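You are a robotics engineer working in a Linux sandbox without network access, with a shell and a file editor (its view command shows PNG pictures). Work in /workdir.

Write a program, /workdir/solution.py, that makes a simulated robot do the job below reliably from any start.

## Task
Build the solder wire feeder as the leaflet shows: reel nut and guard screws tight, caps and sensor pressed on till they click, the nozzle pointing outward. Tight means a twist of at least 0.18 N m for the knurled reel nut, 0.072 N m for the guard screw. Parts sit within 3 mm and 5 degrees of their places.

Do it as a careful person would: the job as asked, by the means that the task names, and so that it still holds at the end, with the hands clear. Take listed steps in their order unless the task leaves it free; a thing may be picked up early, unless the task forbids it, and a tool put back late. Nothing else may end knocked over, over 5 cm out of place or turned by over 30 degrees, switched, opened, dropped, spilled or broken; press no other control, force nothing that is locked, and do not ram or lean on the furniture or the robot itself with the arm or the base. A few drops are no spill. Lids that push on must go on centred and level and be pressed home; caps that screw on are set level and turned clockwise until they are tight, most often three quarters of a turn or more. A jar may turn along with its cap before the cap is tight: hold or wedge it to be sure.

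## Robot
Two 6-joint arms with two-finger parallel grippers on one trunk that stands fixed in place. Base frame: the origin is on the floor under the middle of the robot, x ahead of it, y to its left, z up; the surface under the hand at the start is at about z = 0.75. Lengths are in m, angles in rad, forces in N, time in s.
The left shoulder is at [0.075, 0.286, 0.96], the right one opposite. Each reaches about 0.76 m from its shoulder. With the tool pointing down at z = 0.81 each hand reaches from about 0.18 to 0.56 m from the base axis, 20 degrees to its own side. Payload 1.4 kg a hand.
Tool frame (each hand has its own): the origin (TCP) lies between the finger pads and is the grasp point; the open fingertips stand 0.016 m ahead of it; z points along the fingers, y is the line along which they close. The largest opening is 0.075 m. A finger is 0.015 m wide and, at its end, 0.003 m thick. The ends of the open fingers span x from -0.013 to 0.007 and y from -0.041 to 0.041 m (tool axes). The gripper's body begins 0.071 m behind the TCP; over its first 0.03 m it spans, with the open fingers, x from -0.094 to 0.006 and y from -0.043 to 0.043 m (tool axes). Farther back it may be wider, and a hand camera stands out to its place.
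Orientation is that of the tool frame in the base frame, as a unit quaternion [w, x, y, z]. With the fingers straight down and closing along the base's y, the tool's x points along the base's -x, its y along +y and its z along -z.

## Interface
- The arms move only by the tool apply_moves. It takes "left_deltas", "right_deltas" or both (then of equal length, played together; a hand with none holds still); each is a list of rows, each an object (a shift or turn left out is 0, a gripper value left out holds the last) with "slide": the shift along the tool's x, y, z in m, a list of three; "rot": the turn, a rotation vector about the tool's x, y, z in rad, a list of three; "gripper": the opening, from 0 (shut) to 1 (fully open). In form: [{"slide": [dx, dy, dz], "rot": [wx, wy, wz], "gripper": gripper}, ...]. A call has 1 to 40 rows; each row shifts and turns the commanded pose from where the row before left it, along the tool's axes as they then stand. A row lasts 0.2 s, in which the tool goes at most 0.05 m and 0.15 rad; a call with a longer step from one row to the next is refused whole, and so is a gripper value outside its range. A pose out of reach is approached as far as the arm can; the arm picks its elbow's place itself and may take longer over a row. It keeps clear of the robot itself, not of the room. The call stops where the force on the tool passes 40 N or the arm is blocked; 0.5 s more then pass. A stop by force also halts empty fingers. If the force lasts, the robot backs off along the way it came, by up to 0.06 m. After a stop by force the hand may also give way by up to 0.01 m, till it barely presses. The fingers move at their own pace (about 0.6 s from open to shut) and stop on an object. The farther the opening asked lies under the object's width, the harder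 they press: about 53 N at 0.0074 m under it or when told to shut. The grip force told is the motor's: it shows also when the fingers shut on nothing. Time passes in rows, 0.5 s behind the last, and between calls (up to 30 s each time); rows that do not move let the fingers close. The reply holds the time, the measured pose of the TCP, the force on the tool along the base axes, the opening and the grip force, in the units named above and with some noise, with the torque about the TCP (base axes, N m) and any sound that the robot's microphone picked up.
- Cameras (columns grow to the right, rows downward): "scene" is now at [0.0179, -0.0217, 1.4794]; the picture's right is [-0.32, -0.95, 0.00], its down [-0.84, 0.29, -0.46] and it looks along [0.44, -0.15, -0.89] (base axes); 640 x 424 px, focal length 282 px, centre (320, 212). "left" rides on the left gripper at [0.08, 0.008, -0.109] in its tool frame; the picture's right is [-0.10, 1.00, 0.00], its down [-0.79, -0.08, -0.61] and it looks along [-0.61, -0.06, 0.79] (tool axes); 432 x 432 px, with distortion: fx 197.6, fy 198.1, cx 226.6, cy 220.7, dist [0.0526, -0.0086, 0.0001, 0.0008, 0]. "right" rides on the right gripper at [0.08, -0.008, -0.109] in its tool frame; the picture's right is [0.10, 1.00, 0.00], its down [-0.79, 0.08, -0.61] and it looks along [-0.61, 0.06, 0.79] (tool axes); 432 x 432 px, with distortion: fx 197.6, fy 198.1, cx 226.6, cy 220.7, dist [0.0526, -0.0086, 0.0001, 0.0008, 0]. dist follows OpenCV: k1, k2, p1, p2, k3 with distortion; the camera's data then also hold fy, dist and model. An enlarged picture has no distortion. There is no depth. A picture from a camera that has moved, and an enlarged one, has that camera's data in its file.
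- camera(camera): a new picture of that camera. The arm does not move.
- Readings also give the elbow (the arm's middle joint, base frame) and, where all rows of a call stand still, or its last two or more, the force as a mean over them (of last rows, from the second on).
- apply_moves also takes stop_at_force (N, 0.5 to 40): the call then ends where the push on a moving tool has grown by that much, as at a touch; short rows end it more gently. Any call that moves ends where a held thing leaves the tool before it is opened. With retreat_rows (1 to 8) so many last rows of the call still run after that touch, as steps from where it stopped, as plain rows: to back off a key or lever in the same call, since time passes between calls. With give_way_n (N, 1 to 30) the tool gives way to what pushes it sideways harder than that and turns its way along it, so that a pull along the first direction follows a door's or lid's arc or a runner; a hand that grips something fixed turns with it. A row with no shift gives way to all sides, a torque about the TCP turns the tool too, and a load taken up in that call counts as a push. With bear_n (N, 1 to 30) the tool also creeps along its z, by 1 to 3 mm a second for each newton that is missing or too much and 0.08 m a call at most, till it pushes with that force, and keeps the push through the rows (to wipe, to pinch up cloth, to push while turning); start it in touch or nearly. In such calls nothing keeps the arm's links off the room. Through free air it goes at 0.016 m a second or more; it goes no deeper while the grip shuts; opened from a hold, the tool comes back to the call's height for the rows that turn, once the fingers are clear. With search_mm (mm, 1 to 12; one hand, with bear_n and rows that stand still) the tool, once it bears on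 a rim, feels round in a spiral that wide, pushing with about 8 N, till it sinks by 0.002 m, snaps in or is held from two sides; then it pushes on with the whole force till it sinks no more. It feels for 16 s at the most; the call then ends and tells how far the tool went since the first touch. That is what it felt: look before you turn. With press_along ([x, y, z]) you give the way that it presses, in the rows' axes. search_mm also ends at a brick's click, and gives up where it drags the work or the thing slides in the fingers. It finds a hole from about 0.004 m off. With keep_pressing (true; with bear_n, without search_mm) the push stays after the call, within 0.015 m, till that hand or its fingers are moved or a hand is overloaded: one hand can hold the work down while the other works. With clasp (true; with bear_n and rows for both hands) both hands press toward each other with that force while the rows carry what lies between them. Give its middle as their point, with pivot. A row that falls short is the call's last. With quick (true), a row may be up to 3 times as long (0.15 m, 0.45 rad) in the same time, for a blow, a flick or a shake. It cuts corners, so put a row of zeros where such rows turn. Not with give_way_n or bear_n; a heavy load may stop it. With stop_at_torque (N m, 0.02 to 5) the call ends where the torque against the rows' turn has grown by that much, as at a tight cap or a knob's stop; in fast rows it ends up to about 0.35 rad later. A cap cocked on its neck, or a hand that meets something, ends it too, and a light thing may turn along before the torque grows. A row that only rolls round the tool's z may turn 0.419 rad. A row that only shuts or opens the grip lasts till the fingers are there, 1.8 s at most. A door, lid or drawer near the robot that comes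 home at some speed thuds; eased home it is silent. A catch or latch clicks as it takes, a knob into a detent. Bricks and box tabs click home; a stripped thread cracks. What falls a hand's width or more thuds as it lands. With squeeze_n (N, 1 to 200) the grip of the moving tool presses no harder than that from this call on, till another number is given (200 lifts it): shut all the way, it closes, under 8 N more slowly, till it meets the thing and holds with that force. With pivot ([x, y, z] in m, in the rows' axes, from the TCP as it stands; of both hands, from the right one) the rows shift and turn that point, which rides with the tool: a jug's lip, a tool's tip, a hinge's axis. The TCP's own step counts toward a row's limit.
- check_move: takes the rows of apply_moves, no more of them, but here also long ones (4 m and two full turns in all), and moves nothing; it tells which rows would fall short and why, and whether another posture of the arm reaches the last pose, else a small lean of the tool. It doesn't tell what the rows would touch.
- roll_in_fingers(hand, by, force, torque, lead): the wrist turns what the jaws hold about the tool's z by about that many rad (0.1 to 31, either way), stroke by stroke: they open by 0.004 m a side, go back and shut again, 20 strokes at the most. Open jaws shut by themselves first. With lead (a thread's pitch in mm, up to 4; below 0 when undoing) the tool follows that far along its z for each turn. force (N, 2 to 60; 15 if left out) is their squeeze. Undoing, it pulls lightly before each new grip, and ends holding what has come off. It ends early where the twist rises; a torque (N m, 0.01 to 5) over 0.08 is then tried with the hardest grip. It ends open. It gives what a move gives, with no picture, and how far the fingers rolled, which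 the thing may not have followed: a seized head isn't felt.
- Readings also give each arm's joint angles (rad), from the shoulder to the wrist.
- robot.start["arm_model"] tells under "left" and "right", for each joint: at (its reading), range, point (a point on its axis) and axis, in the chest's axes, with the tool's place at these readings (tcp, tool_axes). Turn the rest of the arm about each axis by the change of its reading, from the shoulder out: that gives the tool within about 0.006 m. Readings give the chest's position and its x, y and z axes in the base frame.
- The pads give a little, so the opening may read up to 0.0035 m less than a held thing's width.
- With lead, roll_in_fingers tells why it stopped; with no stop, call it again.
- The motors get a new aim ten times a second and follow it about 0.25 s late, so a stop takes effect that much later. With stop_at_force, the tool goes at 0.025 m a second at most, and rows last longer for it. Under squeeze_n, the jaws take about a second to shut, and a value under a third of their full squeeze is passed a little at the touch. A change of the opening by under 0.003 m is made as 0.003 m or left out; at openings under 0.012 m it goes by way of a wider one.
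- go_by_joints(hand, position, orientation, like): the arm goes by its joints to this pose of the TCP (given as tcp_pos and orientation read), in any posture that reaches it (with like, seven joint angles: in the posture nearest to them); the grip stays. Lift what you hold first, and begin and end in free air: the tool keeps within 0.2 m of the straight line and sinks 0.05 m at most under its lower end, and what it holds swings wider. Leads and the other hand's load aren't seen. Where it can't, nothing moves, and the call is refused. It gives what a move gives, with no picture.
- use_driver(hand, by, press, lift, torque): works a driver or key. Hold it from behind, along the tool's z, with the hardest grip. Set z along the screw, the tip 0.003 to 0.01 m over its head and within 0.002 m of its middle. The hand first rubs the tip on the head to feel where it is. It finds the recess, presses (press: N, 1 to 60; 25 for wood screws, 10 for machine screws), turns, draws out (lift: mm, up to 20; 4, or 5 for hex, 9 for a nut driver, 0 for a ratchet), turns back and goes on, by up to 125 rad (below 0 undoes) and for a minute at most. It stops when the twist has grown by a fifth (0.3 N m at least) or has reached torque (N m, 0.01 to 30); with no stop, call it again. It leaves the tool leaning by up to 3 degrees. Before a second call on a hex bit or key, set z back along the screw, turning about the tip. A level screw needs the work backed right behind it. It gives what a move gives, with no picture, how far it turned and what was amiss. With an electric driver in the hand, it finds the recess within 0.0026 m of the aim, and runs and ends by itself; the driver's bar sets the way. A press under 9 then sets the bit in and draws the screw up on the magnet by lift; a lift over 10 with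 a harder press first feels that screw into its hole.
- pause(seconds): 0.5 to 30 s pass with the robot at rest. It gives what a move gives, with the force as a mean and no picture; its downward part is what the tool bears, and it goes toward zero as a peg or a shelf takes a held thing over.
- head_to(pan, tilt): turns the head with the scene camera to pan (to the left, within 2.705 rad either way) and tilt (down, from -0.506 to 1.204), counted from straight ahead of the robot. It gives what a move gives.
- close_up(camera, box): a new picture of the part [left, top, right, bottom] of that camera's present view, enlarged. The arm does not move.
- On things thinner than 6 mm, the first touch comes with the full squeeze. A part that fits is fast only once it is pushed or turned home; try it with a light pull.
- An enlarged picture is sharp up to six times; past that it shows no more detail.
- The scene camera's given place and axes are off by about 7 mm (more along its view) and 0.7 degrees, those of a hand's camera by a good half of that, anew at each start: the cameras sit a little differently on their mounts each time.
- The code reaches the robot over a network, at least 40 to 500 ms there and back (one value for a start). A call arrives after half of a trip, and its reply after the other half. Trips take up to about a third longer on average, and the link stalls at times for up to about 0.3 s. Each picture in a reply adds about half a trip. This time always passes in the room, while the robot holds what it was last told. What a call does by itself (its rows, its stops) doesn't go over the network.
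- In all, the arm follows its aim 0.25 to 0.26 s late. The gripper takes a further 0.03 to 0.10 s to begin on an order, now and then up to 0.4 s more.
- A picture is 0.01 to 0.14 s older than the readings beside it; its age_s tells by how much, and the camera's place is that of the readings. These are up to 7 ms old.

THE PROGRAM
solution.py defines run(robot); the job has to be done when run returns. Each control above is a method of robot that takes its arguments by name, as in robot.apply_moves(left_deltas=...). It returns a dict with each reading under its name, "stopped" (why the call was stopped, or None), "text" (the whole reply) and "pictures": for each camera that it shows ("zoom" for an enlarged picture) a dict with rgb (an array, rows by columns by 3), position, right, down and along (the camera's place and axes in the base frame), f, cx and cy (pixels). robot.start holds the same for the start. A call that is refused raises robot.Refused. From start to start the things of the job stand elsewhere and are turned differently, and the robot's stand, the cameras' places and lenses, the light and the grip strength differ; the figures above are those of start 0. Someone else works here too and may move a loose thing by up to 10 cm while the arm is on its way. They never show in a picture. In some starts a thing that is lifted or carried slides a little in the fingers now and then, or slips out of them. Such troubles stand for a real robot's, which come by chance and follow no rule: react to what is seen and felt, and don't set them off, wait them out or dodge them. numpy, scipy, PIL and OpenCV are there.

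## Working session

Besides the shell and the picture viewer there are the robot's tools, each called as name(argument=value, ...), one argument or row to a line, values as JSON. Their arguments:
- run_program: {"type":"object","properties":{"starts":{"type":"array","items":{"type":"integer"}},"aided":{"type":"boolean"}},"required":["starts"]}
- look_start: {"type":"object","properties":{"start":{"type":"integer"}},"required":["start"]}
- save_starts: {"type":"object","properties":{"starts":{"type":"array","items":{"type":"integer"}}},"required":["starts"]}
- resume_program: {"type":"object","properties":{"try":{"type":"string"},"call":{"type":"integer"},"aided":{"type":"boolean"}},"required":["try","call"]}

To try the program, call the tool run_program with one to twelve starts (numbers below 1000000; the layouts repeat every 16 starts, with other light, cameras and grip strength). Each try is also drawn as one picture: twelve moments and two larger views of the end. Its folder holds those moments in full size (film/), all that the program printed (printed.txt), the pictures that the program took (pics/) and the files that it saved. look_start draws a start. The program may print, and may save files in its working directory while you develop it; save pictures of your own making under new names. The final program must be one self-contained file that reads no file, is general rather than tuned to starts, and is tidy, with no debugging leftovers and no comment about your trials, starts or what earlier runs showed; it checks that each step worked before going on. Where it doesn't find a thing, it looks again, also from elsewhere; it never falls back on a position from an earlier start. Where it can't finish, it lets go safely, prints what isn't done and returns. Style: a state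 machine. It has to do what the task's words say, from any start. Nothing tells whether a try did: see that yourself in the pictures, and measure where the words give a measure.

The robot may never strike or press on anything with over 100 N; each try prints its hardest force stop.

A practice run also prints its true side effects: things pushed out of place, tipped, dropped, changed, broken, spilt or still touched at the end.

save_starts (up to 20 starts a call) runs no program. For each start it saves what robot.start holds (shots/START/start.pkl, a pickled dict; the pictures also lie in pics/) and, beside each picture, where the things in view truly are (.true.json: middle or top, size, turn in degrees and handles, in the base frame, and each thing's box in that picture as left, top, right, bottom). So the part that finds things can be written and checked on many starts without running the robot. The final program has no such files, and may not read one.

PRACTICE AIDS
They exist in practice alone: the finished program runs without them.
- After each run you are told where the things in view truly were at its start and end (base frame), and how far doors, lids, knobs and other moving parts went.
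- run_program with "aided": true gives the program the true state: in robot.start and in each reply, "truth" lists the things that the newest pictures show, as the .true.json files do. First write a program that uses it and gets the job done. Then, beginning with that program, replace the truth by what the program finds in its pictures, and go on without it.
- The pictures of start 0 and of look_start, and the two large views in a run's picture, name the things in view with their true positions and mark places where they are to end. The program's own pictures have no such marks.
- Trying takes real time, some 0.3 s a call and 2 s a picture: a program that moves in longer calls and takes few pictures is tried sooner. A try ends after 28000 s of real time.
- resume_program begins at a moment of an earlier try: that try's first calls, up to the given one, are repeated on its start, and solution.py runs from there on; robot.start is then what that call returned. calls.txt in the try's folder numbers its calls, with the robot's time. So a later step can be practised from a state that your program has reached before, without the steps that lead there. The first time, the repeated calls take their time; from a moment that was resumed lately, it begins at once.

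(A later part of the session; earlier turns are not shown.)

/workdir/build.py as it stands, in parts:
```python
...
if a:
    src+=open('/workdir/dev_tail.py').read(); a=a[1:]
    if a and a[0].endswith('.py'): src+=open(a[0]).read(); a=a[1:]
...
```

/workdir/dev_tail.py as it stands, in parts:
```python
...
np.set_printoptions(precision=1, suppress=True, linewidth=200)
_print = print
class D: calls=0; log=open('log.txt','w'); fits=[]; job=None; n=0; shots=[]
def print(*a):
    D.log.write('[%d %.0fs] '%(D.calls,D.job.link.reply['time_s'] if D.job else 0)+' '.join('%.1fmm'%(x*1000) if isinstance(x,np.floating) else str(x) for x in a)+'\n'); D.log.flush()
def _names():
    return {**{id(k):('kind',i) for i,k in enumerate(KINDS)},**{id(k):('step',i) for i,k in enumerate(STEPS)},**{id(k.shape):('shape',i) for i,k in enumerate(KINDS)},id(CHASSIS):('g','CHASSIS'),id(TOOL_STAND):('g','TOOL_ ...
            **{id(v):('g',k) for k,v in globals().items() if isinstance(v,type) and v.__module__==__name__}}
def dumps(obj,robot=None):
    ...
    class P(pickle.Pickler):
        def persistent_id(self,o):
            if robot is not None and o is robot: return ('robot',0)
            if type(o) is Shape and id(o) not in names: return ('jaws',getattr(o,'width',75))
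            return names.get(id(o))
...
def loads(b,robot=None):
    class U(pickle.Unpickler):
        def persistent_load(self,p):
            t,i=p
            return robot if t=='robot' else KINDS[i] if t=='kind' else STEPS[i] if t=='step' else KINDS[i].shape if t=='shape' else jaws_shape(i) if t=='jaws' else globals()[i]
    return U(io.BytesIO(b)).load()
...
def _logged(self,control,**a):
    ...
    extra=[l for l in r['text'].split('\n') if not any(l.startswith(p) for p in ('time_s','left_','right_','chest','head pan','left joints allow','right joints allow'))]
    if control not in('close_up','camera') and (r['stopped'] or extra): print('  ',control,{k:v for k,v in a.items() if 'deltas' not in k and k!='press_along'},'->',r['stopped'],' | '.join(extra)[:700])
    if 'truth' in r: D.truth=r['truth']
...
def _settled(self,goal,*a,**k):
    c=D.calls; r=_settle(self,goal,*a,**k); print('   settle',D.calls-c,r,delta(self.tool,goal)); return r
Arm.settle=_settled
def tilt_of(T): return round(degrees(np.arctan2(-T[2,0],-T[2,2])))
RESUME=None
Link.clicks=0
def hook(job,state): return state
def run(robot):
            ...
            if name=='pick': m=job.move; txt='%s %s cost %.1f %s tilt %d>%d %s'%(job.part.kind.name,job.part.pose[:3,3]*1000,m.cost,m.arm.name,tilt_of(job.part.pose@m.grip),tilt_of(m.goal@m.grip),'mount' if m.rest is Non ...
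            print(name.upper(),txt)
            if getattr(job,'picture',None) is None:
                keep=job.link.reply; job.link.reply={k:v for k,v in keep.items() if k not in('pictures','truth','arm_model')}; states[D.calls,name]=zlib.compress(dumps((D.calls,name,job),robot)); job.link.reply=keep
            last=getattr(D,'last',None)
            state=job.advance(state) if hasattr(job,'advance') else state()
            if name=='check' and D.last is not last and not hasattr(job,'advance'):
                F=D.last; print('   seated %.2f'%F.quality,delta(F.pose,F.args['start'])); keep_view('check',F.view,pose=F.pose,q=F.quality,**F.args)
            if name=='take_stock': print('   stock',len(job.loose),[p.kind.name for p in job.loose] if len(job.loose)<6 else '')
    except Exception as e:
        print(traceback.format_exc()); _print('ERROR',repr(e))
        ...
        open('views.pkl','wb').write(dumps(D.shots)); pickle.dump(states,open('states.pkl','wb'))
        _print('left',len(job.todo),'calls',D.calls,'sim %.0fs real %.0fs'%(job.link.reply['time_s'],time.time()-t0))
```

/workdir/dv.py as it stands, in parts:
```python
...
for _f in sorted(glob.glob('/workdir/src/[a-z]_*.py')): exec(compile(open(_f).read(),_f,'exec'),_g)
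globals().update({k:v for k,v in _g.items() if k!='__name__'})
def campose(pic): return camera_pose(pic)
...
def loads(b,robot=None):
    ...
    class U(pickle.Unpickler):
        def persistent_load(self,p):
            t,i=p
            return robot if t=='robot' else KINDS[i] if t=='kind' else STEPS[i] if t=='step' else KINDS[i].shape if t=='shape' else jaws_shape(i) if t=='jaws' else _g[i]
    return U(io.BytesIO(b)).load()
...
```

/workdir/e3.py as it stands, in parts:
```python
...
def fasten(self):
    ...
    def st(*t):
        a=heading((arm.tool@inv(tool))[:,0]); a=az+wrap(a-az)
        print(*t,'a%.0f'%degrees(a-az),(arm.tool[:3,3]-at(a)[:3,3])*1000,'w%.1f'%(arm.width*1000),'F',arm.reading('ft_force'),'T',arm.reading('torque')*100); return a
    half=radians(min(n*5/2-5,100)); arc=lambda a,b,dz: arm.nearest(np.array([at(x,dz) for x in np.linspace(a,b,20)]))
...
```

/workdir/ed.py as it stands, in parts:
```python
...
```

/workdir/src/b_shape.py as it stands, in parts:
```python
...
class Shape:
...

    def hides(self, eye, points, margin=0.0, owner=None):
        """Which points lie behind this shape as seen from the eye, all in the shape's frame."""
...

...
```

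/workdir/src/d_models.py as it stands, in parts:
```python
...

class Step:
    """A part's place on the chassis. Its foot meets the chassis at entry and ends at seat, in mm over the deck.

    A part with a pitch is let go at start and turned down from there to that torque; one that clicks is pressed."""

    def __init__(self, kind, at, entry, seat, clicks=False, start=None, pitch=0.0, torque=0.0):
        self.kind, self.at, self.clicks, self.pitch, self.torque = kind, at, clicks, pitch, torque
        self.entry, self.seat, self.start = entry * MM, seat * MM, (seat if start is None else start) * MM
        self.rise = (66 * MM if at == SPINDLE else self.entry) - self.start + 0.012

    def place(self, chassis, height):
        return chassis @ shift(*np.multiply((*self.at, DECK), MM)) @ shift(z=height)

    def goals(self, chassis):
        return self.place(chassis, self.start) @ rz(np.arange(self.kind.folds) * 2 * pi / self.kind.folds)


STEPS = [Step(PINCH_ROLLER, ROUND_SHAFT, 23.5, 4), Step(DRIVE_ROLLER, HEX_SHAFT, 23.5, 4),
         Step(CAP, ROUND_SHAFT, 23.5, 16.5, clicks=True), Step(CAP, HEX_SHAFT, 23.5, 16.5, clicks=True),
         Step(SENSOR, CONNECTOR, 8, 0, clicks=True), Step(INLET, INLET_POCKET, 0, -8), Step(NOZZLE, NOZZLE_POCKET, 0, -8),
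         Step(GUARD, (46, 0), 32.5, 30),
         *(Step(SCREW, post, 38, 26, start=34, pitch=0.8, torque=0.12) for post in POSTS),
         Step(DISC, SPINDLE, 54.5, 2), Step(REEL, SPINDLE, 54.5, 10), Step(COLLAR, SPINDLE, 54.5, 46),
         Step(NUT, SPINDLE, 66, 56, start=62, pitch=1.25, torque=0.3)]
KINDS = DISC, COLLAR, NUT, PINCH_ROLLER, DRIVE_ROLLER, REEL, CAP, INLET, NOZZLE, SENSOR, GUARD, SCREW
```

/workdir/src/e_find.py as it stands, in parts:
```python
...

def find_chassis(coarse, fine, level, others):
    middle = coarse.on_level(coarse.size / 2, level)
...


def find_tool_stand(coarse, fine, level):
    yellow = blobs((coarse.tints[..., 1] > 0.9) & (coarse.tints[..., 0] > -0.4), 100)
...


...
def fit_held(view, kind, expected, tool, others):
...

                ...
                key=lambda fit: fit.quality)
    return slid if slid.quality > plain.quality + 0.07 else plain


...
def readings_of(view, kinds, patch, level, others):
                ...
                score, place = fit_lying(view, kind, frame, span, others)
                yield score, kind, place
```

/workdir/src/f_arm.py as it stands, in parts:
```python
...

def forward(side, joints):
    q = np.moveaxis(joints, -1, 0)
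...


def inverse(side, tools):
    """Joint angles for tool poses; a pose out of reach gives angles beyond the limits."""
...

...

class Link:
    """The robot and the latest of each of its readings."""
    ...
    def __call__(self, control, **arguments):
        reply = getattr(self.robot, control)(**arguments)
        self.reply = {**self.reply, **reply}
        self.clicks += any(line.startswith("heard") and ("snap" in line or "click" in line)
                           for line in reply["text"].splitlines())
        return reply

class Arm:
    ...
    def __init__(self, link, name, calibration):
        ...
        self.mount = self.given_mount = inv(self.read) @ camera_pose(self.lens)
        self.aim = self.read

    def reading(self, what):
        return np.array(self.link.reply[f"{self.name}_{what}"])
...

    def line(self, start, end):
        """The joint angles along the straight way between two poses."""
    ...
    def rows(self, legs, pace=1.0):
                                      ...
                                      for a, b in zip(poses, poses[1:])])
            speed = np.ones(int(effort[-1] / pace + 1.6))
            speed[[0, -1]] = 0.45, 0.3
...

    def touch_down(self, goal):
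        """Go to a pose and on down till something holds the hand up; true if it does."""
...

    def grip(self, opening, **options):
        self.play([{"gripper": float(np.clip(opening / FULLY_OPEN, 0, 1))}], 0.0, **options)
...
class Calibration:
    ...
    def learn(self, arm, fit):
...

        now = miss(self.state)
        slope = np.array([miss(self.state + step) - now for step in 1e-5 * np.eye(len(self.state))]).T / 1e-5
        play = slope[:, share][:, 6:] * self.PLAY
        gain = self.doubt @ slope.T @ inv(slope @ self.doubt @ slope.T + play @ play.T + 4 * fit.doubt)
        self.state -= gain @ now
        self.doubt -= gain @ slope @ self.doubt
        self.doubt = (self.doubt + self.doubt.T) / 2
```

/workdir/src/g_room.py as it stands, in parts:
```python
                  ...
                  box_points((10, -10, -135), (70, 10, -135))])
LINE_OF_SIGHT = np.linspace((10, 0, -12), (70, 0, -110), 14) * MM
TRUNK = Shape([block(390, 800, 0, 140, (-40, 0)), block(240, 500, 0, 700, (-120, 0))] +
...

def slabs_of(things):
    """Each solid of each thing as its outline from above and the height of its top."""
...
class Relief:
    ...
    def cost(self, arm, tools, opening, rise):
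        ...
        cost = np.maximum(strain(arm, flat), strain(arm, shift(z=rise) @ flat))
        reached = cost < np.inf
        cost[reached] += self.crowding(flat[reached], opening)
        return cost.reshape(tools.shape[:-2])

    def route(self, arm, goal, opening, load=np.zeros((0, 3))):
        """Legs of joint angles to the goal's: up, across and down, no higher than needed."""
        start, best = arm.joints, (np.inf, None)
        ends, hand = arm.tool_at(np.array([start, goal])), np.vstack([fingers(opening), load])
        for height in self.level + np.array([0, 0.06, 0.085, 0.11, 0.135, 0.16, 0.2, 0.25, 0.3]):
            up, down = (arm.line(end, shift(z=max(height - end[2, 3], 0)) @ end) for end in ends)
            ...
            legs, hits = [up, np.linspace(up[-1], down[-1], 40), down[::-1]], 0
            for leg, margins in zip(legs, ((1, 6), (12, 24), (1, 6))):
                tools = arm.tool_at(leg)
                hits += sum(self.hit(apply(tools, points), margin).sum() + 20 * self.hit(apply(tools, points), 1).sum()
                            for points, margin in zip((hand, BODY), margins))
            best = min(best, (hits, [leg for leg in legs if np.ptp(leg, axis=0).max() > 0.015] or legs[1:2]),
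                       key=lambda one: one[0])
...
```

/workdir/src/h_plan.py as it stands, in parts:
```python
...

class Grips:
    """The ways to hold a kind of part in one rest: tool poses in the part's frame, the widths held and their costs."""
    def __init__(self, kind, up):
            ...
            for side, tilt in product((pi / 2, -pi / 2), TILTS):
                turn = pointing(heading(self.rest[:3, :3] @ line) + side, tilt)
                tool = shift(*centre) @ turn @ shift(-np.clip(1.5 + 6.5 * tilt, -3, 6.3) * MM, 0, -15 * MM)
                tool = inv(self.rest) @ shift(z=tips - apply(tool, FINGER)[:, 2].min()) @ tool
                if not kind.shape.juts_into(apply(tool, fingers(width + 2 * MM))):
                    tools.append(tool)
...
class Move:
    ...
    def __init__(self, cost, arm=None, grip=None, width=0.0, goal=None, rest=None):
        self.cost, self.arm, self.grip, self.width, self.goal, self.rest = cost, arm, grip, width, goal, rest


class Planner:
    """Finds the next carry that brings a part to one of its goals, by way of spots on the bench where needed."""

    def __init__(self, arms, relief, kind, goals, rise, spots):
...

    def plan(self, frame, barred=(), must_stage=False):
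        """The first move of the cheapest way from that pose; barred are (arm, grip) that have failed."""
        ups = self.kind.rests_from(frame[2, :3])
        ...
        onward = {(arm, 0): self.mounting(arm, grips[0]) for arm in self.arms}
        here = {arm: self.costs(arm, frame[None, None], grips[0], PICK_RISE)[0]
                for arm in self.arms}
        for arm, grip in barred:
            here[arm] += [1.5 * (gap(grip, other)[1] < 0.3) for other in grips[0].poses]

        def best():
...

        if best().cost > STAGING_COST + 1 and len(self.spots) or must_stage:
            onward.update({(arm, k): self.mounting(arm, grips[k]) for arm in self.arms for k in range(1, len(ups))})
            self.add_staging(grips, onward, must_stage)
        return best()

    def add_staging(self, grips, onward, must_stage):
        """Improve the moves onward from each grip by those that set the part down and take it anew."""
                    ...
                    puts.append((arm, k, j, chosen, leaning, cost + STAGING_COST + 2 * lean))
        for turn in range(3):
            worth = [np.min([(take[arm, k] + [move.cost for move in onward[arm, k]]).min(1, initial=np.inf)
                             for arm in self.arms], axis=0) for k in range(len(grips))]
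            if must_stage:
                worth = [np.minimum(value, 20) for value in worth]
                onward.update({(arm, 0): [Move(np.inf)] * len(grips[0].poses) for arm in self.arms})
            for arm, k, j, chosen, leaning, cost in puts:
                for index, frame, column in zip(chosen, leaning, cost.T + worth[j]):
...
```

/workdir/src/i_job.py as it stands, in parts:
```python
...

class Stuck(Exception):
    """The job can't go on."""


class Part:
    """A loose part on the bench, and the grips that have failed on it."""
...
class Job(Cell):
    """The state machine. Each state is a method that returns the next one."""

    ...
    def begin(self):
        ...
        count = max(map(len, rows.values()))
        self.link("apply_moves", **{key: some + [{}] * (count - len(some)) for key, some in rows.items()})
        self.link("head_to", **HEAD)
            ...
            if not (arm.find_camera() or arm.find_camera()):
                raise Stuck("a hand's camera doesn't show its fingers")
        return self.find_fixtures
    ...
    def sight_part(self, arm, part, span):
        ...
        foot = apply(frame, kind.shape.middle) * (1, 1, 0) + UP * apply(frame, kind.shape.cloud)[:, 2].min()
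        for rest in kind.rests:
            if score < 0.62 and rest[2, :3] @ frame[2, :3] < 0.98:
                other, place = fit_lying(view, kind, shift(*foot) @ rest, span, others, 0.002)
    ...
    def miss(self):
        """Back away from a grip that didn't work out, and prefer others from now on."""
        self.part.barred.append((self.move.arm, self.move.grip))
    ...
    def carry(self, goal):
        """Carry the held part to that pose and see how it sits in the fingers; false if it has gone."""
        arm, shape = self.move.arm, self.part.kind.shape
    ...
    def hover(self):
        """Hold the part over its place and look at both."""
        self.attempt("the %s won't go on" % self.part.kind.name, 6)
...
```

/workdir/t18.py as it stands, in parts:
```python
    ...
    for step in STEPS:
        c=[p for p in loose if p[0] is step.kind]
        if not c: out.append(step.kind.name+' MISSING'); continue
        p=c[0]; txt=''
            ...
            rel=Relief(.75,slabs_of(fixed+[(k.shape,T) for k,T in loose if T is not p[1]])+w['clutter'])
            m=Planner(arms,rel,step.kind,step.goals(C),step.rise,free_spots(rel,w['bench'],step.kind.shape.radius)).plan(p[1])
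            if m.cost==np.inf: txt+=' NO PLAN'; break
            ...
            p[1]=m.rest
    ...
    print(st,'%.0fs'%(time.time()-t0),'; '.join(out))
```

```bash
cd /workdir && export OMP_NUM_THREADS=1 && cp -r src tmp/src_018 && python - <<'E'
from ed import *
# ---- shapes
sub('b_shape','''    def hides(self, eye''','''    def carrying(self, things):
        """This shape with others, placed in its frame, that hide its edges."""
        whole = copy(self)
        whole.planes = self.planes + [planes @ inv(place) - (0, 0, 0, 0.7 * MM)
                                      for shape, place in things for planes in shape.planes]
        whole.corners = self.corners + [apply(place, solid) for shape, place in things for solid in shape.corners]
        return whole

    def hides(self, eye''')
# ---- models
between('d_models','class Step:',None,'''class Step:
    """A part's place on the chassis. Heights are those of its foot, in mm over the deck.

    It meets the chassis at entry, is let go at release and ends at seat: by itself, pressed till it clicks, or turned
    down a thread of that pitch to that torque with the fingertips just over floor."""

    def __init__(self, kind, at, entry, seat, clicks=False, release=None, floor=0, pitch=0.0, torque=0.0, squeeze=0):
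        self.kind, self.at, self.clicks, self.torque, self.squeeze = kind, at, clicks, torque, squeeze
        self.entry, self.seat, self.floor, self.pitch = entry * MM, seat * MM, floor * MM, pitch * MM
        self.release = self.seat if release is None else release * MM
        self.rise = (66 * MM if at == SPINDLE else self.entry) - self.release + 0.012

    def place(self, chassis, height):
        return chassis @ shift(*np.multiply((*self.at, DECK), MM)) @ shift(z=height)

    def goals(self, chassis):
        return self.place(chassis, self.release) @ rz(np.arange(self.kind.folds) * 2 * pi / self.kind.folds)


SCREWS = [Step(SCREW, post, 38, 26, release=34, floor=38, pitch=0.8, torque=0.12, squeeze=25) for post in POSTS]
REEL_NUT = Step(NUT, SPINDLE, 66, 56, release=62, floor=65, pitch=1.25, torque=0.3, squeeze=15)
# The leaflet's order. A threaded part comes up twice: to be set on and to be tightened.
STEPS = [Step(PINCH_ROLLER, ROUND_SHAFT, 23.5, 4), Step(DRIVE_ROLLER, HEX_SHAFT, 23.5, 4),
         Step(CAP, ROUND_SHAFT, 23.5, 16.5, clicks=True), Step(CAP, HEX_SHAFT, 23.5, 16.5, clicks=True),
         Step(SENSOR, CONNECTOR, 8, 0, clicks=True), Step(INLET, INLET_POCKET, 0, -8),
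         Step(NOZZLE, NOZZLE_POCKET, 0, -8), Step(GUARD, (46, 0), 32.5, 30), *SCREWS, *SCREWS,
         Step(DISC, SPINDLE, 54.5, 2), Step(REEL, SPINDLE, 54.5, 10), Step(COLLAR, SPINDLE, 54.5, 46),
         REEL_NUT, REEL_NUT]
''')
# ---- finding
between('e_find','def find_chassis','def find_tool_stand','''def find_chassis(coarse, fine, level, shape, others, before=None):
    """The chassis anywhere on the bench; if it was seen before, it is still about the same way round."""
    middle = coarse.on_level(coarse.size / 2, level)
    plates = sweep(coarse, DECK_PLATE, shift(*middle), radians(np.arange(0, 180, 3)), 0.65)[:2]
    guesses = [plate @ rz(yaw) for plate in plates for yaw in (0, pi)]
    if before is not None:
        guesses = [before] + [guess for guess in guesses if gap(guess, before)[1] < pi / 2]
    return best_fit(fine, shape, guesses, SURVEY_LEEWAY, 0.01, others)


''')
sub('e_find','''    return slid if slid.quality > plain.quality + 0.07 else plain
''','''    fit = slid if slid.quality > plain.quality + 0.07 else plain
    fit.pose = expected @ kind.nearest_turn(inv(expected) @ fit.pose, np.eye(4))
    return fit


def fit_on_axis(view, shape, frame, rises, others):
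    """A part that may sit at any of these heights over a pose."""
    starts = [shift(z=rise) @ frame for rise in rises]
    starts.sort(key=lambda start: -slide_match(view, shape, start, others, 0.0015)[1])
    leeway, fits = (0.0007, 0.0007, 0.004, 0.02, 0.02, 0.03), []
    for start in starts[:3]:
        rough = Fit([view], shape, start, leeway, others, reach=12)
        fits.append(Fit([view], shape, rough.pose, leeway, others, start, reach=4))
    return max(fits, key=lambda fit: fit.quality)
''')
sub('e_find','''        for rest in kind.rests:
            height''','''        for rank, rest in enumerate(kind.rests):
            height''')
sub('e_find','''                yield score, kind, place
''','''                yield score - 0.08 * (rank > 0), kind, place
                if score > 0.7:
                    break
''')
# ---- arms
between('f_arm','def forward(','def inverse','''def links(side, joints):
    """The poses of the forearm, of the wrist's first link and of the tool."""
    q = np.moveaxis(joints, -1, 0)
    forearm = shift(*shoulder(side)) @ rz(side * q[0]) @ shift(0.02) @ ry(q[1]) @ shift(z=UPPER_ARM) @ ry(q[2] - pi / 2)
    wrist = forearm @ shift(*FOREARM) @ ry(q[3] - pi / 2)
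    tool = wrist @ shift(z=-WRIST_DROP) @ rx(side * (pi / 2 - q[4])) @ rz(-side * q[5]) @ shift(*WRIST) @ DOWN
    return forearm, wrist, tool


def forward(side, joints):
    return links(side, joints)[2]


''')
sub('f_arm','''class Link:''','''class Stuck(Exception):
    """The job can't go on."""


class Link:''')
sub('f_arm','''        reply = getattr(self.robot, control)(**arguments)
''','''        try:
            reply = getattr(self.robot, control)(**arguments)
        except self.robot.Refused as refusal:
            raise Stuck(f"the robot refused {control}: {refusal}") from None
''')
sub('f_arm','''        self.aim = self.read

    def reading''','''        self.aim, self.holding, self.held = self.read, None, None

    def reading''')
sub('f_arm','''    def line(self''','''    def in_hand(self):
        """The jaws and what they hold, as things that hide others."""
        return [self.jaws(1.5 * MM)] + ([(self.holding.shape, self.tool @ self.held, MM)] if self.holding else [])

    def line(self''')
sub('f_arm','''speed = np.ones(int(effort[-1] / pace + 1.6))''','''speed = np.ones(int(effort[-1] / (0.96 * pace) + 2.25))''')
between('f_arm','    def touch_down','    def grip(','''    def press(self, force, rows=5, **options):
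        """Bear straight down with that force."""
        below = inv(self.read) @ forward(self.side, self.solve(shift(z=-0.005) @ self.tool))
        return self.play([{}] * rows, 1.0, bear_n=force, press_along=unit(below[:3, 3]).tolist(), **options)

    def touch_down(self):
        """Go down till the hand rests lightly on something; the height of the fingertips there."""
        self.press(4, 10)
        return apply(self.tool, fingers(self.width))[:, 2].min()

''')
sub('f_arm','''        now = miss(self.state)
        slope = np.array([miss(self.state + step) - now for step in 1e-5 * np.eye(len(self.state))]).T / 1e-5
        play = slope[:, share][:, 6:] * self.PLAY
        gain = self.doubt @ slope.T @ inv(slope @ self.doubt @ slope.T + play @ play.T + 4 * fit.doubt)
''','''        now = miss(self.state)
        slope = np.array([miss(self.state + step) - now for step in 1e-5 * np.eye(len(self.state))]).T / 1e-5
        play = slope[:, share][:, 6:] * self.PLAY
        noise = play @ play.T + 4 * fit.doubt
        moved = now @ np.linalg.solve(slope @ self.doubt @ slope.T + noise, now) > 25
        self.loosen(*((0.03, 0.2) if moved else (0.0002, 0.001)))
        gain = self.doubt @ slope.T @ inv(slope @ self.doubt @ slope.T + noise)
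''')
# ---- room
sub('g_room','''def slabs_of(things):''','''def limb_points(arm, joints):
    """Points on the undersides of the wrist and of the front of the forearm."""
    forearm, wrist, _ = links(arm.side, joints)
    middles = np.concatenate([apply(forearm, np.outer((0.4, 0.6, 0.8, 1), FOREARM)),
                              apply(wrist, np.outer((0.5, 1), -WRIST_DROP * UP))], -2)
    return (middles[..., None, :] + UNDERSIDE).reshape(len(joints), 6 * len(UNDERSIDE), 3)


def slabs_of(things):''')
sub('g_room','''LINE_OF_SIGHT =''','''UNDERSIDE = np.vstack([circle(100, 0, sides=8), circle(70, -35, sides=6), (0, 0, -50)]) * MM
LINE_OF_SIGHT =''')
sub('g_room','''        reached = cost < np.inf
        cost[reached] += self.crowding(flat[reached], opening)
''','''        reached = cost < np.inf
        cost[reached] += self.crowding(flat[reached], opening)
        clear = cost < np.inf
        cost[clear] += np.where(self.hit(limb_points(arm, arm.solve(flat[clear])), 12), np.inf, 0)
''')
sub('g_room','''    def route(self, arm, goal, opening, load=np.zeros((0, 3))):''','''    def route(self, arm, goal, opening):''')
sub('g_room','''        start, best = arm.joints, (np.inf, None)
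''','''        start, best = arm.joints, (np.inf, None)
        load = apply(arm.held, arm.holding.shape.point[::5]) if arm.holding else np.zeros((0, 3))
''')
sub('g_room','''            for leg, margins in zip(legs, ((1, 6), (12, 24), (1, 6))):
                tools = arm.tool_at(leg)
                hits += sum(self.hit(apply(tools, points), margin).sum() + 20 * self.hit(apply(tools, points), 1).sum()
                            for points, margin in zip((hand, BODY), margins))
''','''            for leg, margins in zip(legs, ((1, 6, 6), (12, 24, 24), (1, 6, 6))):
                tools = arm.tool_at(leg)
                for points, margin in zip((apply(tools, hand), apply(tools, BODY), limb_points(arm, leg)), margins):
                    hits += self.hit(points, margin).sum() + 20 * self.hit(points, 1).sum()
''')
# ---- planning
sub('h_plan','''class Grips:''','''def pinch(centre, azimuth, tilt, tips):
    """The tool pose that has the ends of its pads about a point and its lowest fingertip at that height."""
    tool = shift(*centre) @ pointing(azimuth, tilt) @ shift(-np.clip(1.5 + 6.5 * tilt, -3, 6.3) * MM, 0, -15 * MM)
    return shift(z=tips - apply(tool, FINGER)[:, 2].min()) @ tool


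class Grips:''')
sub('h_plan','''                turn = pointing(heading(self.rest[:3, :3] @ line) + side, tilt)
                tool = shift(*centre) @ turn @ shift(-np.clip(1.5 + 6.5 * tilt, -3, 6.3) * MM, 0, -15 * MM)
                tool = inv(self.rest) @ shift(z=tips - apply(tool, FINGER)[:, 2].min()) @ tool
''','''                tool = inv(self.rest) @ pinch(centre, heading(self.rest[:3, :3] @ line) + side, tilt, tips)
''')
sub('h_plan','''        self.cost, self.arm, self.grip, self.width, self.goal, self.rest = cost, arm, grip, width, goal, rest
''','''        self.cost, self.arm, self.grip, self.width, self.goal, self.rest = cost, arm, grip, width, goal, rest

    @property
    def opening(self):
        return self.width + 2 * FINGER_GAP
''')
sub('h_plan','''    def plan(self, frame, barred=(), must_stage=False):
        """The first move of the cheapest way from that pose; barred are (arm, grip) that have failed."""''','''    def plan(self, frame, barred=()):
        """The first move of the cheapest way from that pose; barred are (arm, tool pose) that have failed."""''')
sub('h_plan','''        here = {arm: self.costs(arm, frame[None, None], grips[0], PICK_RISE)[0]
                for arm in self.arms}
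        for arm, grip in barred:
            here[arm] += [1.5 * (gap(grip, other)[1] < 0.3) for other in grips[0].poses]
''','''        here = {arm: self.costs(arm, frame[None, None], grips[0], PICK_RISE)[0] for arm in self.arms}
        for arm, tool in barred:
            here[arm] += [1.5 * np.less(gap(tool, other), (0.02, 0.3)).all() for other in frame @ grips[0].poses]
''')
sub('h_plan','''and len(self.spots) or must_stage:''','''and len(self.spots):''')
sub('h_plan','''self.add_staging(grips, onward, must_stage)''','''self.add_staging(grips, onward)''')
sub('h_plan','''def add_staging(self, grips, onward, must_stage):''','''def add_staging(self, grips, onward):''')
sub('h_plan','''        for turn in range(3):''','''        for _ in range(3):''')
sub('h_plan','''            if must_stage:
                worth = [np.minimum(value, 20) for value in worth]
                onward.update({(arm, 0): [Move(np.inf)] * len(grips[0].poses) for arm in self.arms})
''','')
sub('h_plan','''            if must_stage:
                break
''','''
    def mount_as_held(self, move):
        """The best move to a goal with the part as it now sits in the fingers."""
        arm, grip = move.arm, inv(move.arm.held)
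        tools = self.goals @ grip
        cost = self.relief.cost(arm, shift(z=2 * MM) @ tools, move.opening, self.rise)
        cost += [gap(tool, arm.tool)[1] for tool in tools]
        return Move(cost.min(), arm, grip, move.width, self.goals[cost.argmin()])

    def put_down(self, move, up):
        """The best move that sets the part on the bench as it now sits in the fingers; it lay with that axis up."""
        arm, shape, moves = move.arm, self.kind.shape, [Move(np.inf)]
        places = np.array([shift(*spot) @ yaw for spot in self.spots for yaw in rz(radians(np.arange(0, 360, 20)))])
        for tilt, rest in product(TILTS, self.kind.rests_from(up)) if len(places) else ():
            tool = pointing(0, tilt)
            cloud, middle = apply(tool @ arm.held, shape.cloud), apply(tool @ arm.held, shape.middle)
            low = min(cloud[:, 2].min(), apply(tool, FINGER)[:, 2].min() - MM)
            tools = places @ shift(-middle[0], -middle[1], -low) @ tool
            cost = self.relief.cost(arm, tools, move.opening, PICK_RISE) + 4 * norm(tools[:, :3, 3] - arm.tool[:3, 3], axis=1)
            goal = tools[cost.argmin()] @ arm.held
            lying = turned(goal, pose(turn_onto(goal[:3, :3] @ rest, UP)), apply(goal, shape.middle))
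            lying = shift(z=self.relief.level - apply(lying, shape.cloud)[:, 2].min()) @ lying
            moves.append(Move(cost.min() + 8 * gap(goal, lying)[1], arm, inv(arm.held), move.width, goal, lying))
        return min(moves, key=lambda one: one.cost)


class Turning:
    """The longest clockwise stroke that an arm can make, at one tilt, about the vertical through a point."""

    def __init__(self, arm, relief, point, width, tilt):
        self.arm, self.point, self.width, self.tool = arm, point, width, pinch(2 * MM * UP, 0, tilt, 0)
        self.opening, self.done, self.snug = width + 2 * FINGER_GAP, 0.0, False
        step = radians(5)
        azimuths = -step * np.arange(72)
        free = relief.cost(arm, shift(*point + 4.5 * MM * UP) @ rz(azimuths) @ self.tool, self.opening, 0.025) < 2.5
        runs = [np.argmin(np.r_[np.roll(free, -k), False]) for k in range(72)]
        reach = step * (max(runs) - 1)
        self.span = min(reach - 2 * step, radians(200))
        self.first = azimuths[np.argmax(runs)] - (reach - self.span) / 2
        self.worth = self.span - abs(tilt) if self.span > 0.3 else -np.inf

    def at(self, angle, rise=0.0):
        return shift(*self.point + rise * UP) @ rz(self.first - angle) @ self.tool

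    def angle(self):
        """How far into the stroke the hand stands."""
        return wrap(self.first - heading((self.arm.tool @ inv(self.tool))[:, 0]) - self.span / 2) + self.span / 2

    def arc(self, angles, rises):
        return self.arm.nearest(np.array([self.at(*place) for place in zip(np.linspace(*angles, 24), np.linspace(*rises, 24))]))
''')
E
cat > src/i_cell.py <<'E'
# ---------------------------------------------------------------- the bench

HEAD = {"pan": -0.2, "tilt": 0.95}
AREA = (0.12, -0.72), (0.92, 0.58)


class Part:
    """A loose part."""

    def __init__(self, kind, frame):
        self.kind, self.pose = kind, frame

    @property
    def middle(self):
        return apply(self.pose, self.kind.shape.middle)


class Cell:
    """The robot and what is known of the bench, with the ways to look and to move about."""

    def __init__(self, robot):
        self.link, self.calibration = Link(robot), Calibration()
        self.arms = [Arm(self.link, name, self.calibration) for name in SIDES]
        self.scene_fix, self.stand, self.bench = np.eye(4), None, None
        self.loose, self.fitted, self.clutter = [], {}, []
        self.random = np.random.default_rng(0)

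    @property
    def level(self):
        return self.calibration.level

    @property
    def chassis(self):
        return self.calibration.chassis()

    def assembly(self, but=None):
        return CHASSIS.carrying([(step.kind.shape, place) for step, place in self.fitted.items() if step is not but])

    def on_bench(self, but=None):
        stand = [] if self.stand is None else [(TOOL_STAND, self.stand, MM)]
        return stand + [(part.kind.shape, part.pose, MM) for part in self.loose if part is not but]

    def things(self, but=None):
        return [(self.assembly(but), self.chassis, MM)] + self.on_bench(but)

    def relief(self, but=None):
        return Relief(self.level, slabs_of(self.things(but) + [(TRUNK, TRUNK_POSE)]) + self.clutter)

    def scene_picture(self):
        """The scene camera's picture, four times enlarged, its middle put together from close-ups."""
        whole = self.link("camera", camera="scene")["pictures"]["scene"]
        rgb = np.float32(cv2.resize(whole["rgb"], None, fx=4, fy=4, interpolation=cv2.INTER_CUBIC))
        for top, left in product((70, 176, 282), (80, 240, 400)):
            tile = self.link("close_up", camera="scene", box=[left, top, left + 160, top + 106])["pictures"]["zoom"]
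            patch = rgb[4 * top:4 * top + 424, 4 * left:4 * left + 640]
            dim = (patch.max(2) < 190) & (tile["rgb"].max(2) < 190)
            patch[:] = tile["rgb"] * ((patch[dim].sum() + 1) / (tile["rgb"][dim].sum() + 1))
        return dict(whole, rgb=rgb, f=4 * whole["f"], cx=4 * whole["cx"], cy=4 * whole["cy"])

    def from_above(self, picture):
        view = View(picture, self.scene_fix @ camera_pose(picture))
        return [view.from_above(*AREA, self.level, step) for step in (3 * MM, 0.8 * MM)]

    def hiding_places(self, view, left):
        """Points on the bench, each with the odds that a part there is missed in this view."""
        x, y = np.meshgrid(*(np.arange(low + 0.01, high - 0.01, 0.01) for low, high in zip(*AREA)))
        points = np.array([point for point in np.c_[x.ravel(), y.ravel(), 0 * x.ravel() + self.level] if within_reach(point)])
        small = np.zeros(left.shape, np.uint8)
        cv2.fillPoly(small, [patch for patch in blobs(left, 6) if np.ptp(patch, axis=0).max() < 130], 1)
        column, row = np.int32(view.pixel(points)).T
        odds = np.select([mask[row, column] for mask in (
            ~view.cover([self.bench]), grown(small, 8), view.mask(self.things(), 8))], [0, 4, 1], 0.05)
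        odds *= np.exp(-(norm(points - self.chassis[:3, 3], axis=1) / 0.3) ** 2)
        odds *= Relief(self.level, slabs_of(self.things())).height(points, 1) < self.level + MM
        points[:, 2] = self.relief().height(points, 1) + 2 * MM
        keep = (odds > 0) & (points[:, 2] < self.level + 0.03)
        return points[keep], odds[keep]

    def park(self, arm):
        if abs(arm.joints - PARKED).max() > 0.1:
            arm.travel(self.relief().route(arm, PARKED, arm.width))

    def go(self, arm, goal, opening=None):
        """Bring a hand to a pose round what is in the way, the other being parked; true if it got there."""
        for other in self.arms:
            if other is not arm:
                self.park(other)
        legs = self.relief().route(arm, arm.nearest(goal), max(arm.width, opening or 0))
        return arm.travel(legs, opening, 0.8 if arm.holding else 1.0) and gap(arm.tool, goal)[0] < 0.012

    def vantage(self, arm, points, earlier=()):
        """A pose from which a hand's camera sees most of these points, unlike the earlier ones, and which it sees."""
        count, relief = 4000, self.relief()
        tools = pointing(self.random.uniform(-pi, pi, count), self.random.uniform(-0.3, 0.7, count))
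        tools[:, :2, 3] = points[:, :2].mean(0) + self.random.normal(0, 0.11, (count, 2))
        tools[:, 2, 3] = points[:, 2].mean() + self.random.uniform(0.09, 0.18, count)
        cost = strain(arm, tools)
        tools, cost = tools[cost < 1.2], cost[cost < 1.2]
        hand = apply(tools, np.vstack([BODY, fingers(FULLY_OPEN)[::3]]))
        clear = ~relief.hit(hand, 24) & ~relief.hit(limb_points(arm, arm.solve(tools)), 24)
        tools, cost = tools[clear], cost[clear]
        if not len(tools):
            return None, np.zeros(len(points), bool)
        cameras = tools @ arm.mount
        seen = apply(inv(cameras), points)
        flat, distance = seen[..., :2] / seen[..., 2:].clip(1e-3), norm(seen, axis=-1)
        shown = (abs(flat[..., 0]) < 0.85) & (flat[..., 1] > -0.9) & (flat[..., 1] < 0.1)
        rays = unit(cameras[:, None, :3, 3] - points)
        shown &= ~relief.hit(points[:, None] + rays[:, :, None] * np.geomspace(0.006, 0.14, 14)[:, None], 1)
        worth = 4 * (shown / (1 + (distance / 0.3) ** 2)).mean(1) - 0.5 * cost
        if len(earlier):
            worth += 0.6 * norm(arm.solve(tools)[:, None] - earlier, axis=-1).min(1).clip(0, 2) * shown.mean(1)
        return tools[worth.argmax()], shown[worth.argmax()]

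    def sight_chassis(self, arm, around, span):
        """Look at the chassis round these points and learn from it; its pose as seen from here, or None."""
        view, expected, shape = arm.look(around), self.chassis, self.assembly()
        others = arm.in_hand() + self.on_bench()
        leeway, fits = (span / 2,) * 3 + (2.5 * span,) * 3, []
        for start in (expected, slide_match(view, shape, expected, others, span)[0]):
            rough = Fit([view], shape, start, leeway, others, reach=np.clip(500 * span, 5, 16))
            fits.append(Fit([view], shape, rough.pose, leeway, others, expected=start, reach=4))
        fit = max(fits, key=lambda one: one.quality)
        if fit.quality < 0.62 or fit.length < 250:
            return None
        seen = inv(arm.tool) @ fit.pose
        self.calibration.learn(arm, fit)
        return arm.tool @ seen

    def sight_place(self, arm, step):
        """The chassis as seen round the place of a step, or None."""
        sighted = self.sight_chassis(arm, apply(step.place(self.chassis, 0.02), circle(160, 0, sides=8) * MM), 0.008)
        return self.sight_chassis(arm, apply(self.chassis, CHASSIS.cloud), 0.03) if sighted is None else sighted

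    def sight_part(self, arm, part, span):
        """Look at a loose part and bring its pose up to date, in whatever rest it lies; true if it was seen."""
        kind, frame, others = part.kind, part.pose, [arm.jaws()] + self.things(part)
        view = arm.look(apply(frame, kind.shape.cloud), span + 2 * MM)
        score, seen = fit_lying(view, kind, frame, span, others, 0.002)
        foot = part.middle * (1, 1, 0) + UP * apply(frame, kind.shape.cloud)[:, 2].min()
        for rest in kind.rests:
            if score < 0.62 and rest[2, :3] @ frame[2, :3] < 0.98:
                other, place = fit_lying(view, kind, shift(*foot) @ rest, span, others, 0.002)
                score, seen = max((score, seen), (other - 0.1, place), key=lambda one: one[0])
        if score > 0.4:
            part.pose = kind.nearest_turn(seen, frame)
        return score > 0.4

    def sight_held(self, arm):
        """Look how the held part sits in the fingers."""
        expected = arm.tool @ arm.held
        view = arm.look(apply(expected, arm.holding.shape.cloud), 0.011)
        fit = fit_held(view, arm.holding, expected, arm.tool, [arm.jaws()])
        if fit.quality > 0.45:
            arm.held = inv(arm.tool) @ fit.pose

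    def feel_for(self, arm, part, grip):
        """Rest the fingertips on the bench beside a low part and, knowing the level, see exactly where it lies."""
        kind, level = part.kind, arm.touch_down()
        print("touch", level - self.level, arm.reading("ft_force"))
        view = arm.look(apply(part.pose, kind.shape.cloud), 0.008)
        score, seen = fit_lying(view, kind, standing(view, kind.shape, part.pose, level), 0.005,
                                [arm.jaws()] + self.things(part), 0.0003, yaws=[0])
        if score < 0.4:
            return False
        part.pose = seen
        arm.glide(shift(z=2.5 * MM) @ arm.tool)
        return arm.settle(seen @ grip, 1.0 * MM, 0.6 * MM)
E
rm src/i_job.py; cat > src/j_job.py <<'E'
# ---------------------------------------------------------------- the job

class Job(Cell):
    """The state machine. Each state is a method that returns the next one."""

    def __init__(self, robot):
        super().__init__(robot)
        self.todo, self.tries, self.barred, self.trouble = list(STEPS), Counter(), [], None
        self.picture = self.found = self.hiding = self.last_seen = None
        self.arm = self.part = self.move = self.turning = self.target = self.sighted = None

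    def advance(self, state):
        try:
            return state()
        except Stuck as trouble:
            if self.trouble:
                return self.report
            self.trouble = trouble
            return self.give_up

    @property
    def step(self):
        return self.todo[0]

    def attempt(self, failure, most):
        """Count a try at something within the present step, and tell which one it is."""
        self.tries[len(self.todo), failure] += 1
        if self.tries[len(self.todo), failure] > most:
            raise Stuck(failure.format(self.step.kind.name))
        return self.tries[len(self.todo), failure]

    def wanted(self):
        """How many parts of each kind have to be lying about."""
        kinds = Counter(step.kind for step in dict.fromkeys(self.todo) if step not in self.fitted)
        return kinds - Counter(arm.holding for arm in self.arms)

    def missing(self):
        return self.wanted() - Counter(part.kind for part in self.loose)

    def planner(self, part):
        relief = self.relief(part)
        spots = free_spots(relief, self.bench, part.kind.shape.radius)
        return Planner(self.arms, relief, part.kind, self.step.goals(self.chassis), self.step.rise, spots)

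    def still_holds(self):
        return self.arm.width > self.move.width - 4 * MM

    def carry(self, goal):
        """Carry the held part to that pose and see how it sits in the fingers; false if it has gone."""
        if self.still_holds():
            self.go(self.arm, goal @ inv(self.arm.held))
        if self.still_holds():
            self.sight_held(self.arm)
        return self.still_holds()

    def let_go(self, rise):
        arm = self.arm
        arm.glide(arm.tool, trust=0.0)
        arm.grip(self.move.opening)
        arm.holding = None
        arm.glide(shift(z=rise) @ arm.tool)

    # ---- states: finding out where things are

    def begin(self):
        rows = {arm.name + "_deltas": arm.rows([np.linspace(arm.joints, PARKED, 30)]) for arm in self.arms}
        count = max(map(len, rows.values()))
        self.link("apply_moves", **{key: some + [{}] * (count - len(some)) for key, some in rows.items()})
        self.link("head_to", **HEAD)
        for arm in self.arms:
            arm.aim = arm.read
            if not (arm.find_camera() or arm.find_camera()):
                raise Stuck("a hand's camera doesn't show its fingers")
        return self.survey

    def survey(self):
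        """Take the whole bench in from the head, and find the chassis there."""
        self.attempt("the chassis or the {} isn't found", 8)
        for arm in self.arms:
            self.park(arm)
        self.picture = self.scene_picture()
        coarse, fine = self.from_above(self.picture)
        self.bench = bench_outline(fine, self.level)
        if self.stand is None:
            stand = find_tool_stand(coarse, fine, self.level)
            self.stand = stand.pose if stand and stand.quality > 0.4 else None
        before = None if self.hiding is None else self.chassis
        found = find_chassis(coarse, fine, self.level, self.assembly(), self.on_bench(), before)
        if found.quality < 0.55:
            return self.survey
        if before is not None and np.less(gap(found.pose, before), (0.006, 0.03)).all():
            return self.take_stock
        self.found = found.pose
        self.calibration.place_chassis(found.pose, 0.012, 0.02)
        unknown = fine.cover([self.bench]) & ~fine.green & ~fine.mask(self.things(), 8)
        self.clutter = slabs_of_clutter(fine, unknown, self.level)
        return self.calibrate if before is None else self.take_stock

    def calibrate(self):
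        """See the chassis from several postures of each arm, which shows how arms and head are really set."""
        deck = apply(self.chassis, rectangle(200, 80, DECK + 8) * MM)
        for arm in self.arms:
            earlier = []
            for _ in range(6):
                goal, _ = self.vantage(arm, deck, earlier)
                if goal is None or len(earlier) == 3:
                    break
                self.go(arm, goal)
                if self.sight_chassis(arm, apply(self.chassis, CHASSIS.cloud), 0.02 if earlier else 0.045) is not None:
                    earlier.append(arm.joints)
            if not earlier:
                return self.survey
        self.scene_fix = self.chassis @ inv(self.found) @ self.scene_fix
        if self.stand is not None:
            self.stand = self.chassis @ inv(self.found) @ self.stand
        return self.take_stock

    def take_stock(self):
        """Find the loose parts in the head's picture; known ones that it doesn't show are kept in mind."""
        _, view = self.from_above(self.picture)
        known, self.loose, self.picture, self.bench = self.loose, [], None, bench_outline(view, self.level)
        found, left = find_parts(view, list(self.wanted()), self.bench, self.things())
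        for part in [Part(kind, frame) for _, kind, frame in found] + known:
            if self.missing()[part.kind] and all(norm(part.middle - other.middle) > 0.012 for other in self.loose):
                self.loose.append(part)
        self.clutter = slabs_of_clutter(view, left, self.level)
        points, odds = self.hiding_places(view, left)
        if self.last_seen is not None:
            odds *= 1 + 20 * np.exp(-(norm(points[:, :2] - self.last_seen[:2], axis=1) / 0.1) ** 2)
        self.hiding = points, odds
        return self.search

    def search(self):
        """Look with a hand's camera for what the head's has missed."""
        points, odds = self.hiding
        if not self.missing() or any(arm.holding for arm in self.arms) or not (odds > 0.02).any():
            return self.choose
        sample = points[self.random.choice(len(points), 300, p=odds / odds.sum())]
        close = norm(sample[:, None] - sample, axis=-1) < 0.07
        sample = sample[close[close.sum(1).argmax()]][:40]
        (goal, shown), arm = max(((self.vantage(arm, sample), arm) for arm in self.arms), key=lambda one: one[0][1].sum())
        odds[norm(points[:, None] - sample, axis=-1).min(1) < 0.015] *= 0.4
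        if not shown.any():
            return self.search
        self.go(arm, goal)
        view = arm.look(sample[shown], 0.025)
        patch = circle(0.26, self.level, sample[shown].mean(0), 12)
        found, _ = find_parts(view, list(self.missing()), patch, arm.in_hand() + self.things())
        for score, kind, frame in found:
            if self.missing()[kind] and score > 0.5:
                self.loose.append(Part(kind, frame))
        seen = view.holds(view.pixel(points), 25) & (norm(points - patch.mean(0), axis=1) < 0.12)
        for shape, frame, _ in arm.in_hand() + self.things():
            seen[seen] = ~shape.hides(apply(inv(frame), view.eye), apply(inv(frame), points[seen]), 3 * MM)
        odds[seen] *= 0.02
        return self.search

    # ---- states: bringing a part to its place

    def choose(self):
        if not self.todo:
            return self.finish
        if self.step in self.fitted:
            return self.fasten
        if self.arm and self.arm.holding:
            return self.replan
        plans = [(self.planner(part).plan(part.pose, self.barred), part) for part in self.loose
                 if part.kind is self.step.kind]
        if not plans:
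            return self.survey
        self.move, self.part = min(plans, key=lambda plan: plan[0].cost)
        if self.move.cost == np.inf:
            self.attempt("the {} can't be reached", 2)
            return self.survey
        self.arm = self.move.arm
        return self.pick

    def pick(self):
        self.attempt("the {} can't be picked up", 20)
        part, move, arm, expected = self.part, self.move, self.arm, self.part.pose
        if not self.go(arm, shift(z=PICK_RISE) @ part.pose @ move.grip, move.opening):
            return self.miss
        if not self.sight_part(arm, part, 0.012):
            self.barred.append((arm, part.pose @ move.grip))
            self.loose.remove(part)
            self.last_seen = part.middle
            return self.survey
        distance, angle = gap(expected, part.pose)
        if angle > 0.2 or distance > 0.003 and self.relief(part).cost(
                arm, (shift(z=2 * MM) @ part.pose @ move.grip)[None], move.opening, 0.0)[0] > move.cost + 1:
            return self.choose
        if not arm.settle(shift(z=0.007) @ part.pose @ move.grip, 1.5 * MM, 3 * MM, 2):
            return self.miss
        if part.kind is SCREW:
            there = self.feel_for(arm, part, move.grip)
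        else:
            there = arm.settle(part.pose @ move.grip, 1.2 * MM, 0.7 * MM)
        if not there or abs(arm.grip(0, squeeze_n=200) - move.width + MM) > 2.5 * MM:
            return self.miss
        arm.holding, arm.held = part.kind, inv(move.grip)
        arm.held[[0, 2], 3] = (inv(arm.tool) @ part.pose)[[0, 2], 3]
        self.loose.remove(part)
        arm.glide(shift(z=PICK_RISE) @ arm.tool)
        return self.hover if move.rest is None else self.stage

    def miss(self):
        """Back away from a grip that didn't work out, and prefer others from now on."""
        self.barred.append((self.arm, self.part.pose @ self.move.grip))
        self.let_go(PICK_RISE)
        return self.choose

    def lost(self):
        self.arm.holding, self.last_seen = None, self.arm.tool[:3, 3]
        return self.survey

    def replan(self):
        """The part has slid in the fingers or the chassis has moved: go on from there, if the hand can."""
        move = self.planner(self.part).mount_as_held(self.move)
        if move.cost == np.inf:
            return self.set_aside
        self.move = move
        return self.hover

    def set_aside(self):
        self.attempt("the {} can't be put down", 8)
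        move = self.planner(self.part).put_down(self.move, self.part.pose[2, :3])
        if move.cost == np.inf:
            raise Stuck("there is no room to put the %s down" % self.part.kind.name)
        self.move = move
        return self.stage

    def stage(self):
        """Set the part down on the bench, to take it anew."""
        arm, move = self.arm, self.move
        if not self.carry(shift(z=0.02) @ move.goal):
            return self.lost
        if np.greater(gap(inv(arm.held), move.grip), (0.005, 0.12)).any():
            return self.set_aside
        arm.glide(shift(z=0.007) @ move.goal @ inv(arm.held))
        arm.touch_down()
        print("put", delta(arm.tool @ arm.held, move.goal), arm.reading("ft_force"))
        self.let_go(PICK_RISE)
        self.loose.append(Part(self.part.kind, move.rest))
        return self.finish if self.trouble else self.choose

    def hover(self):
        """Hold the part over its place and look at both."""
        self.attempt("the {} can't be brought over its place", 20)
        arm, step, move = self.arm, self.step, self.move
        self.target = inv(self.chassis) @ move.goal
        if not self.carry(shift(z=step.rise) @ move.goal):
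            return self.lost
        self.sighted = self.sight_place(arm, step)
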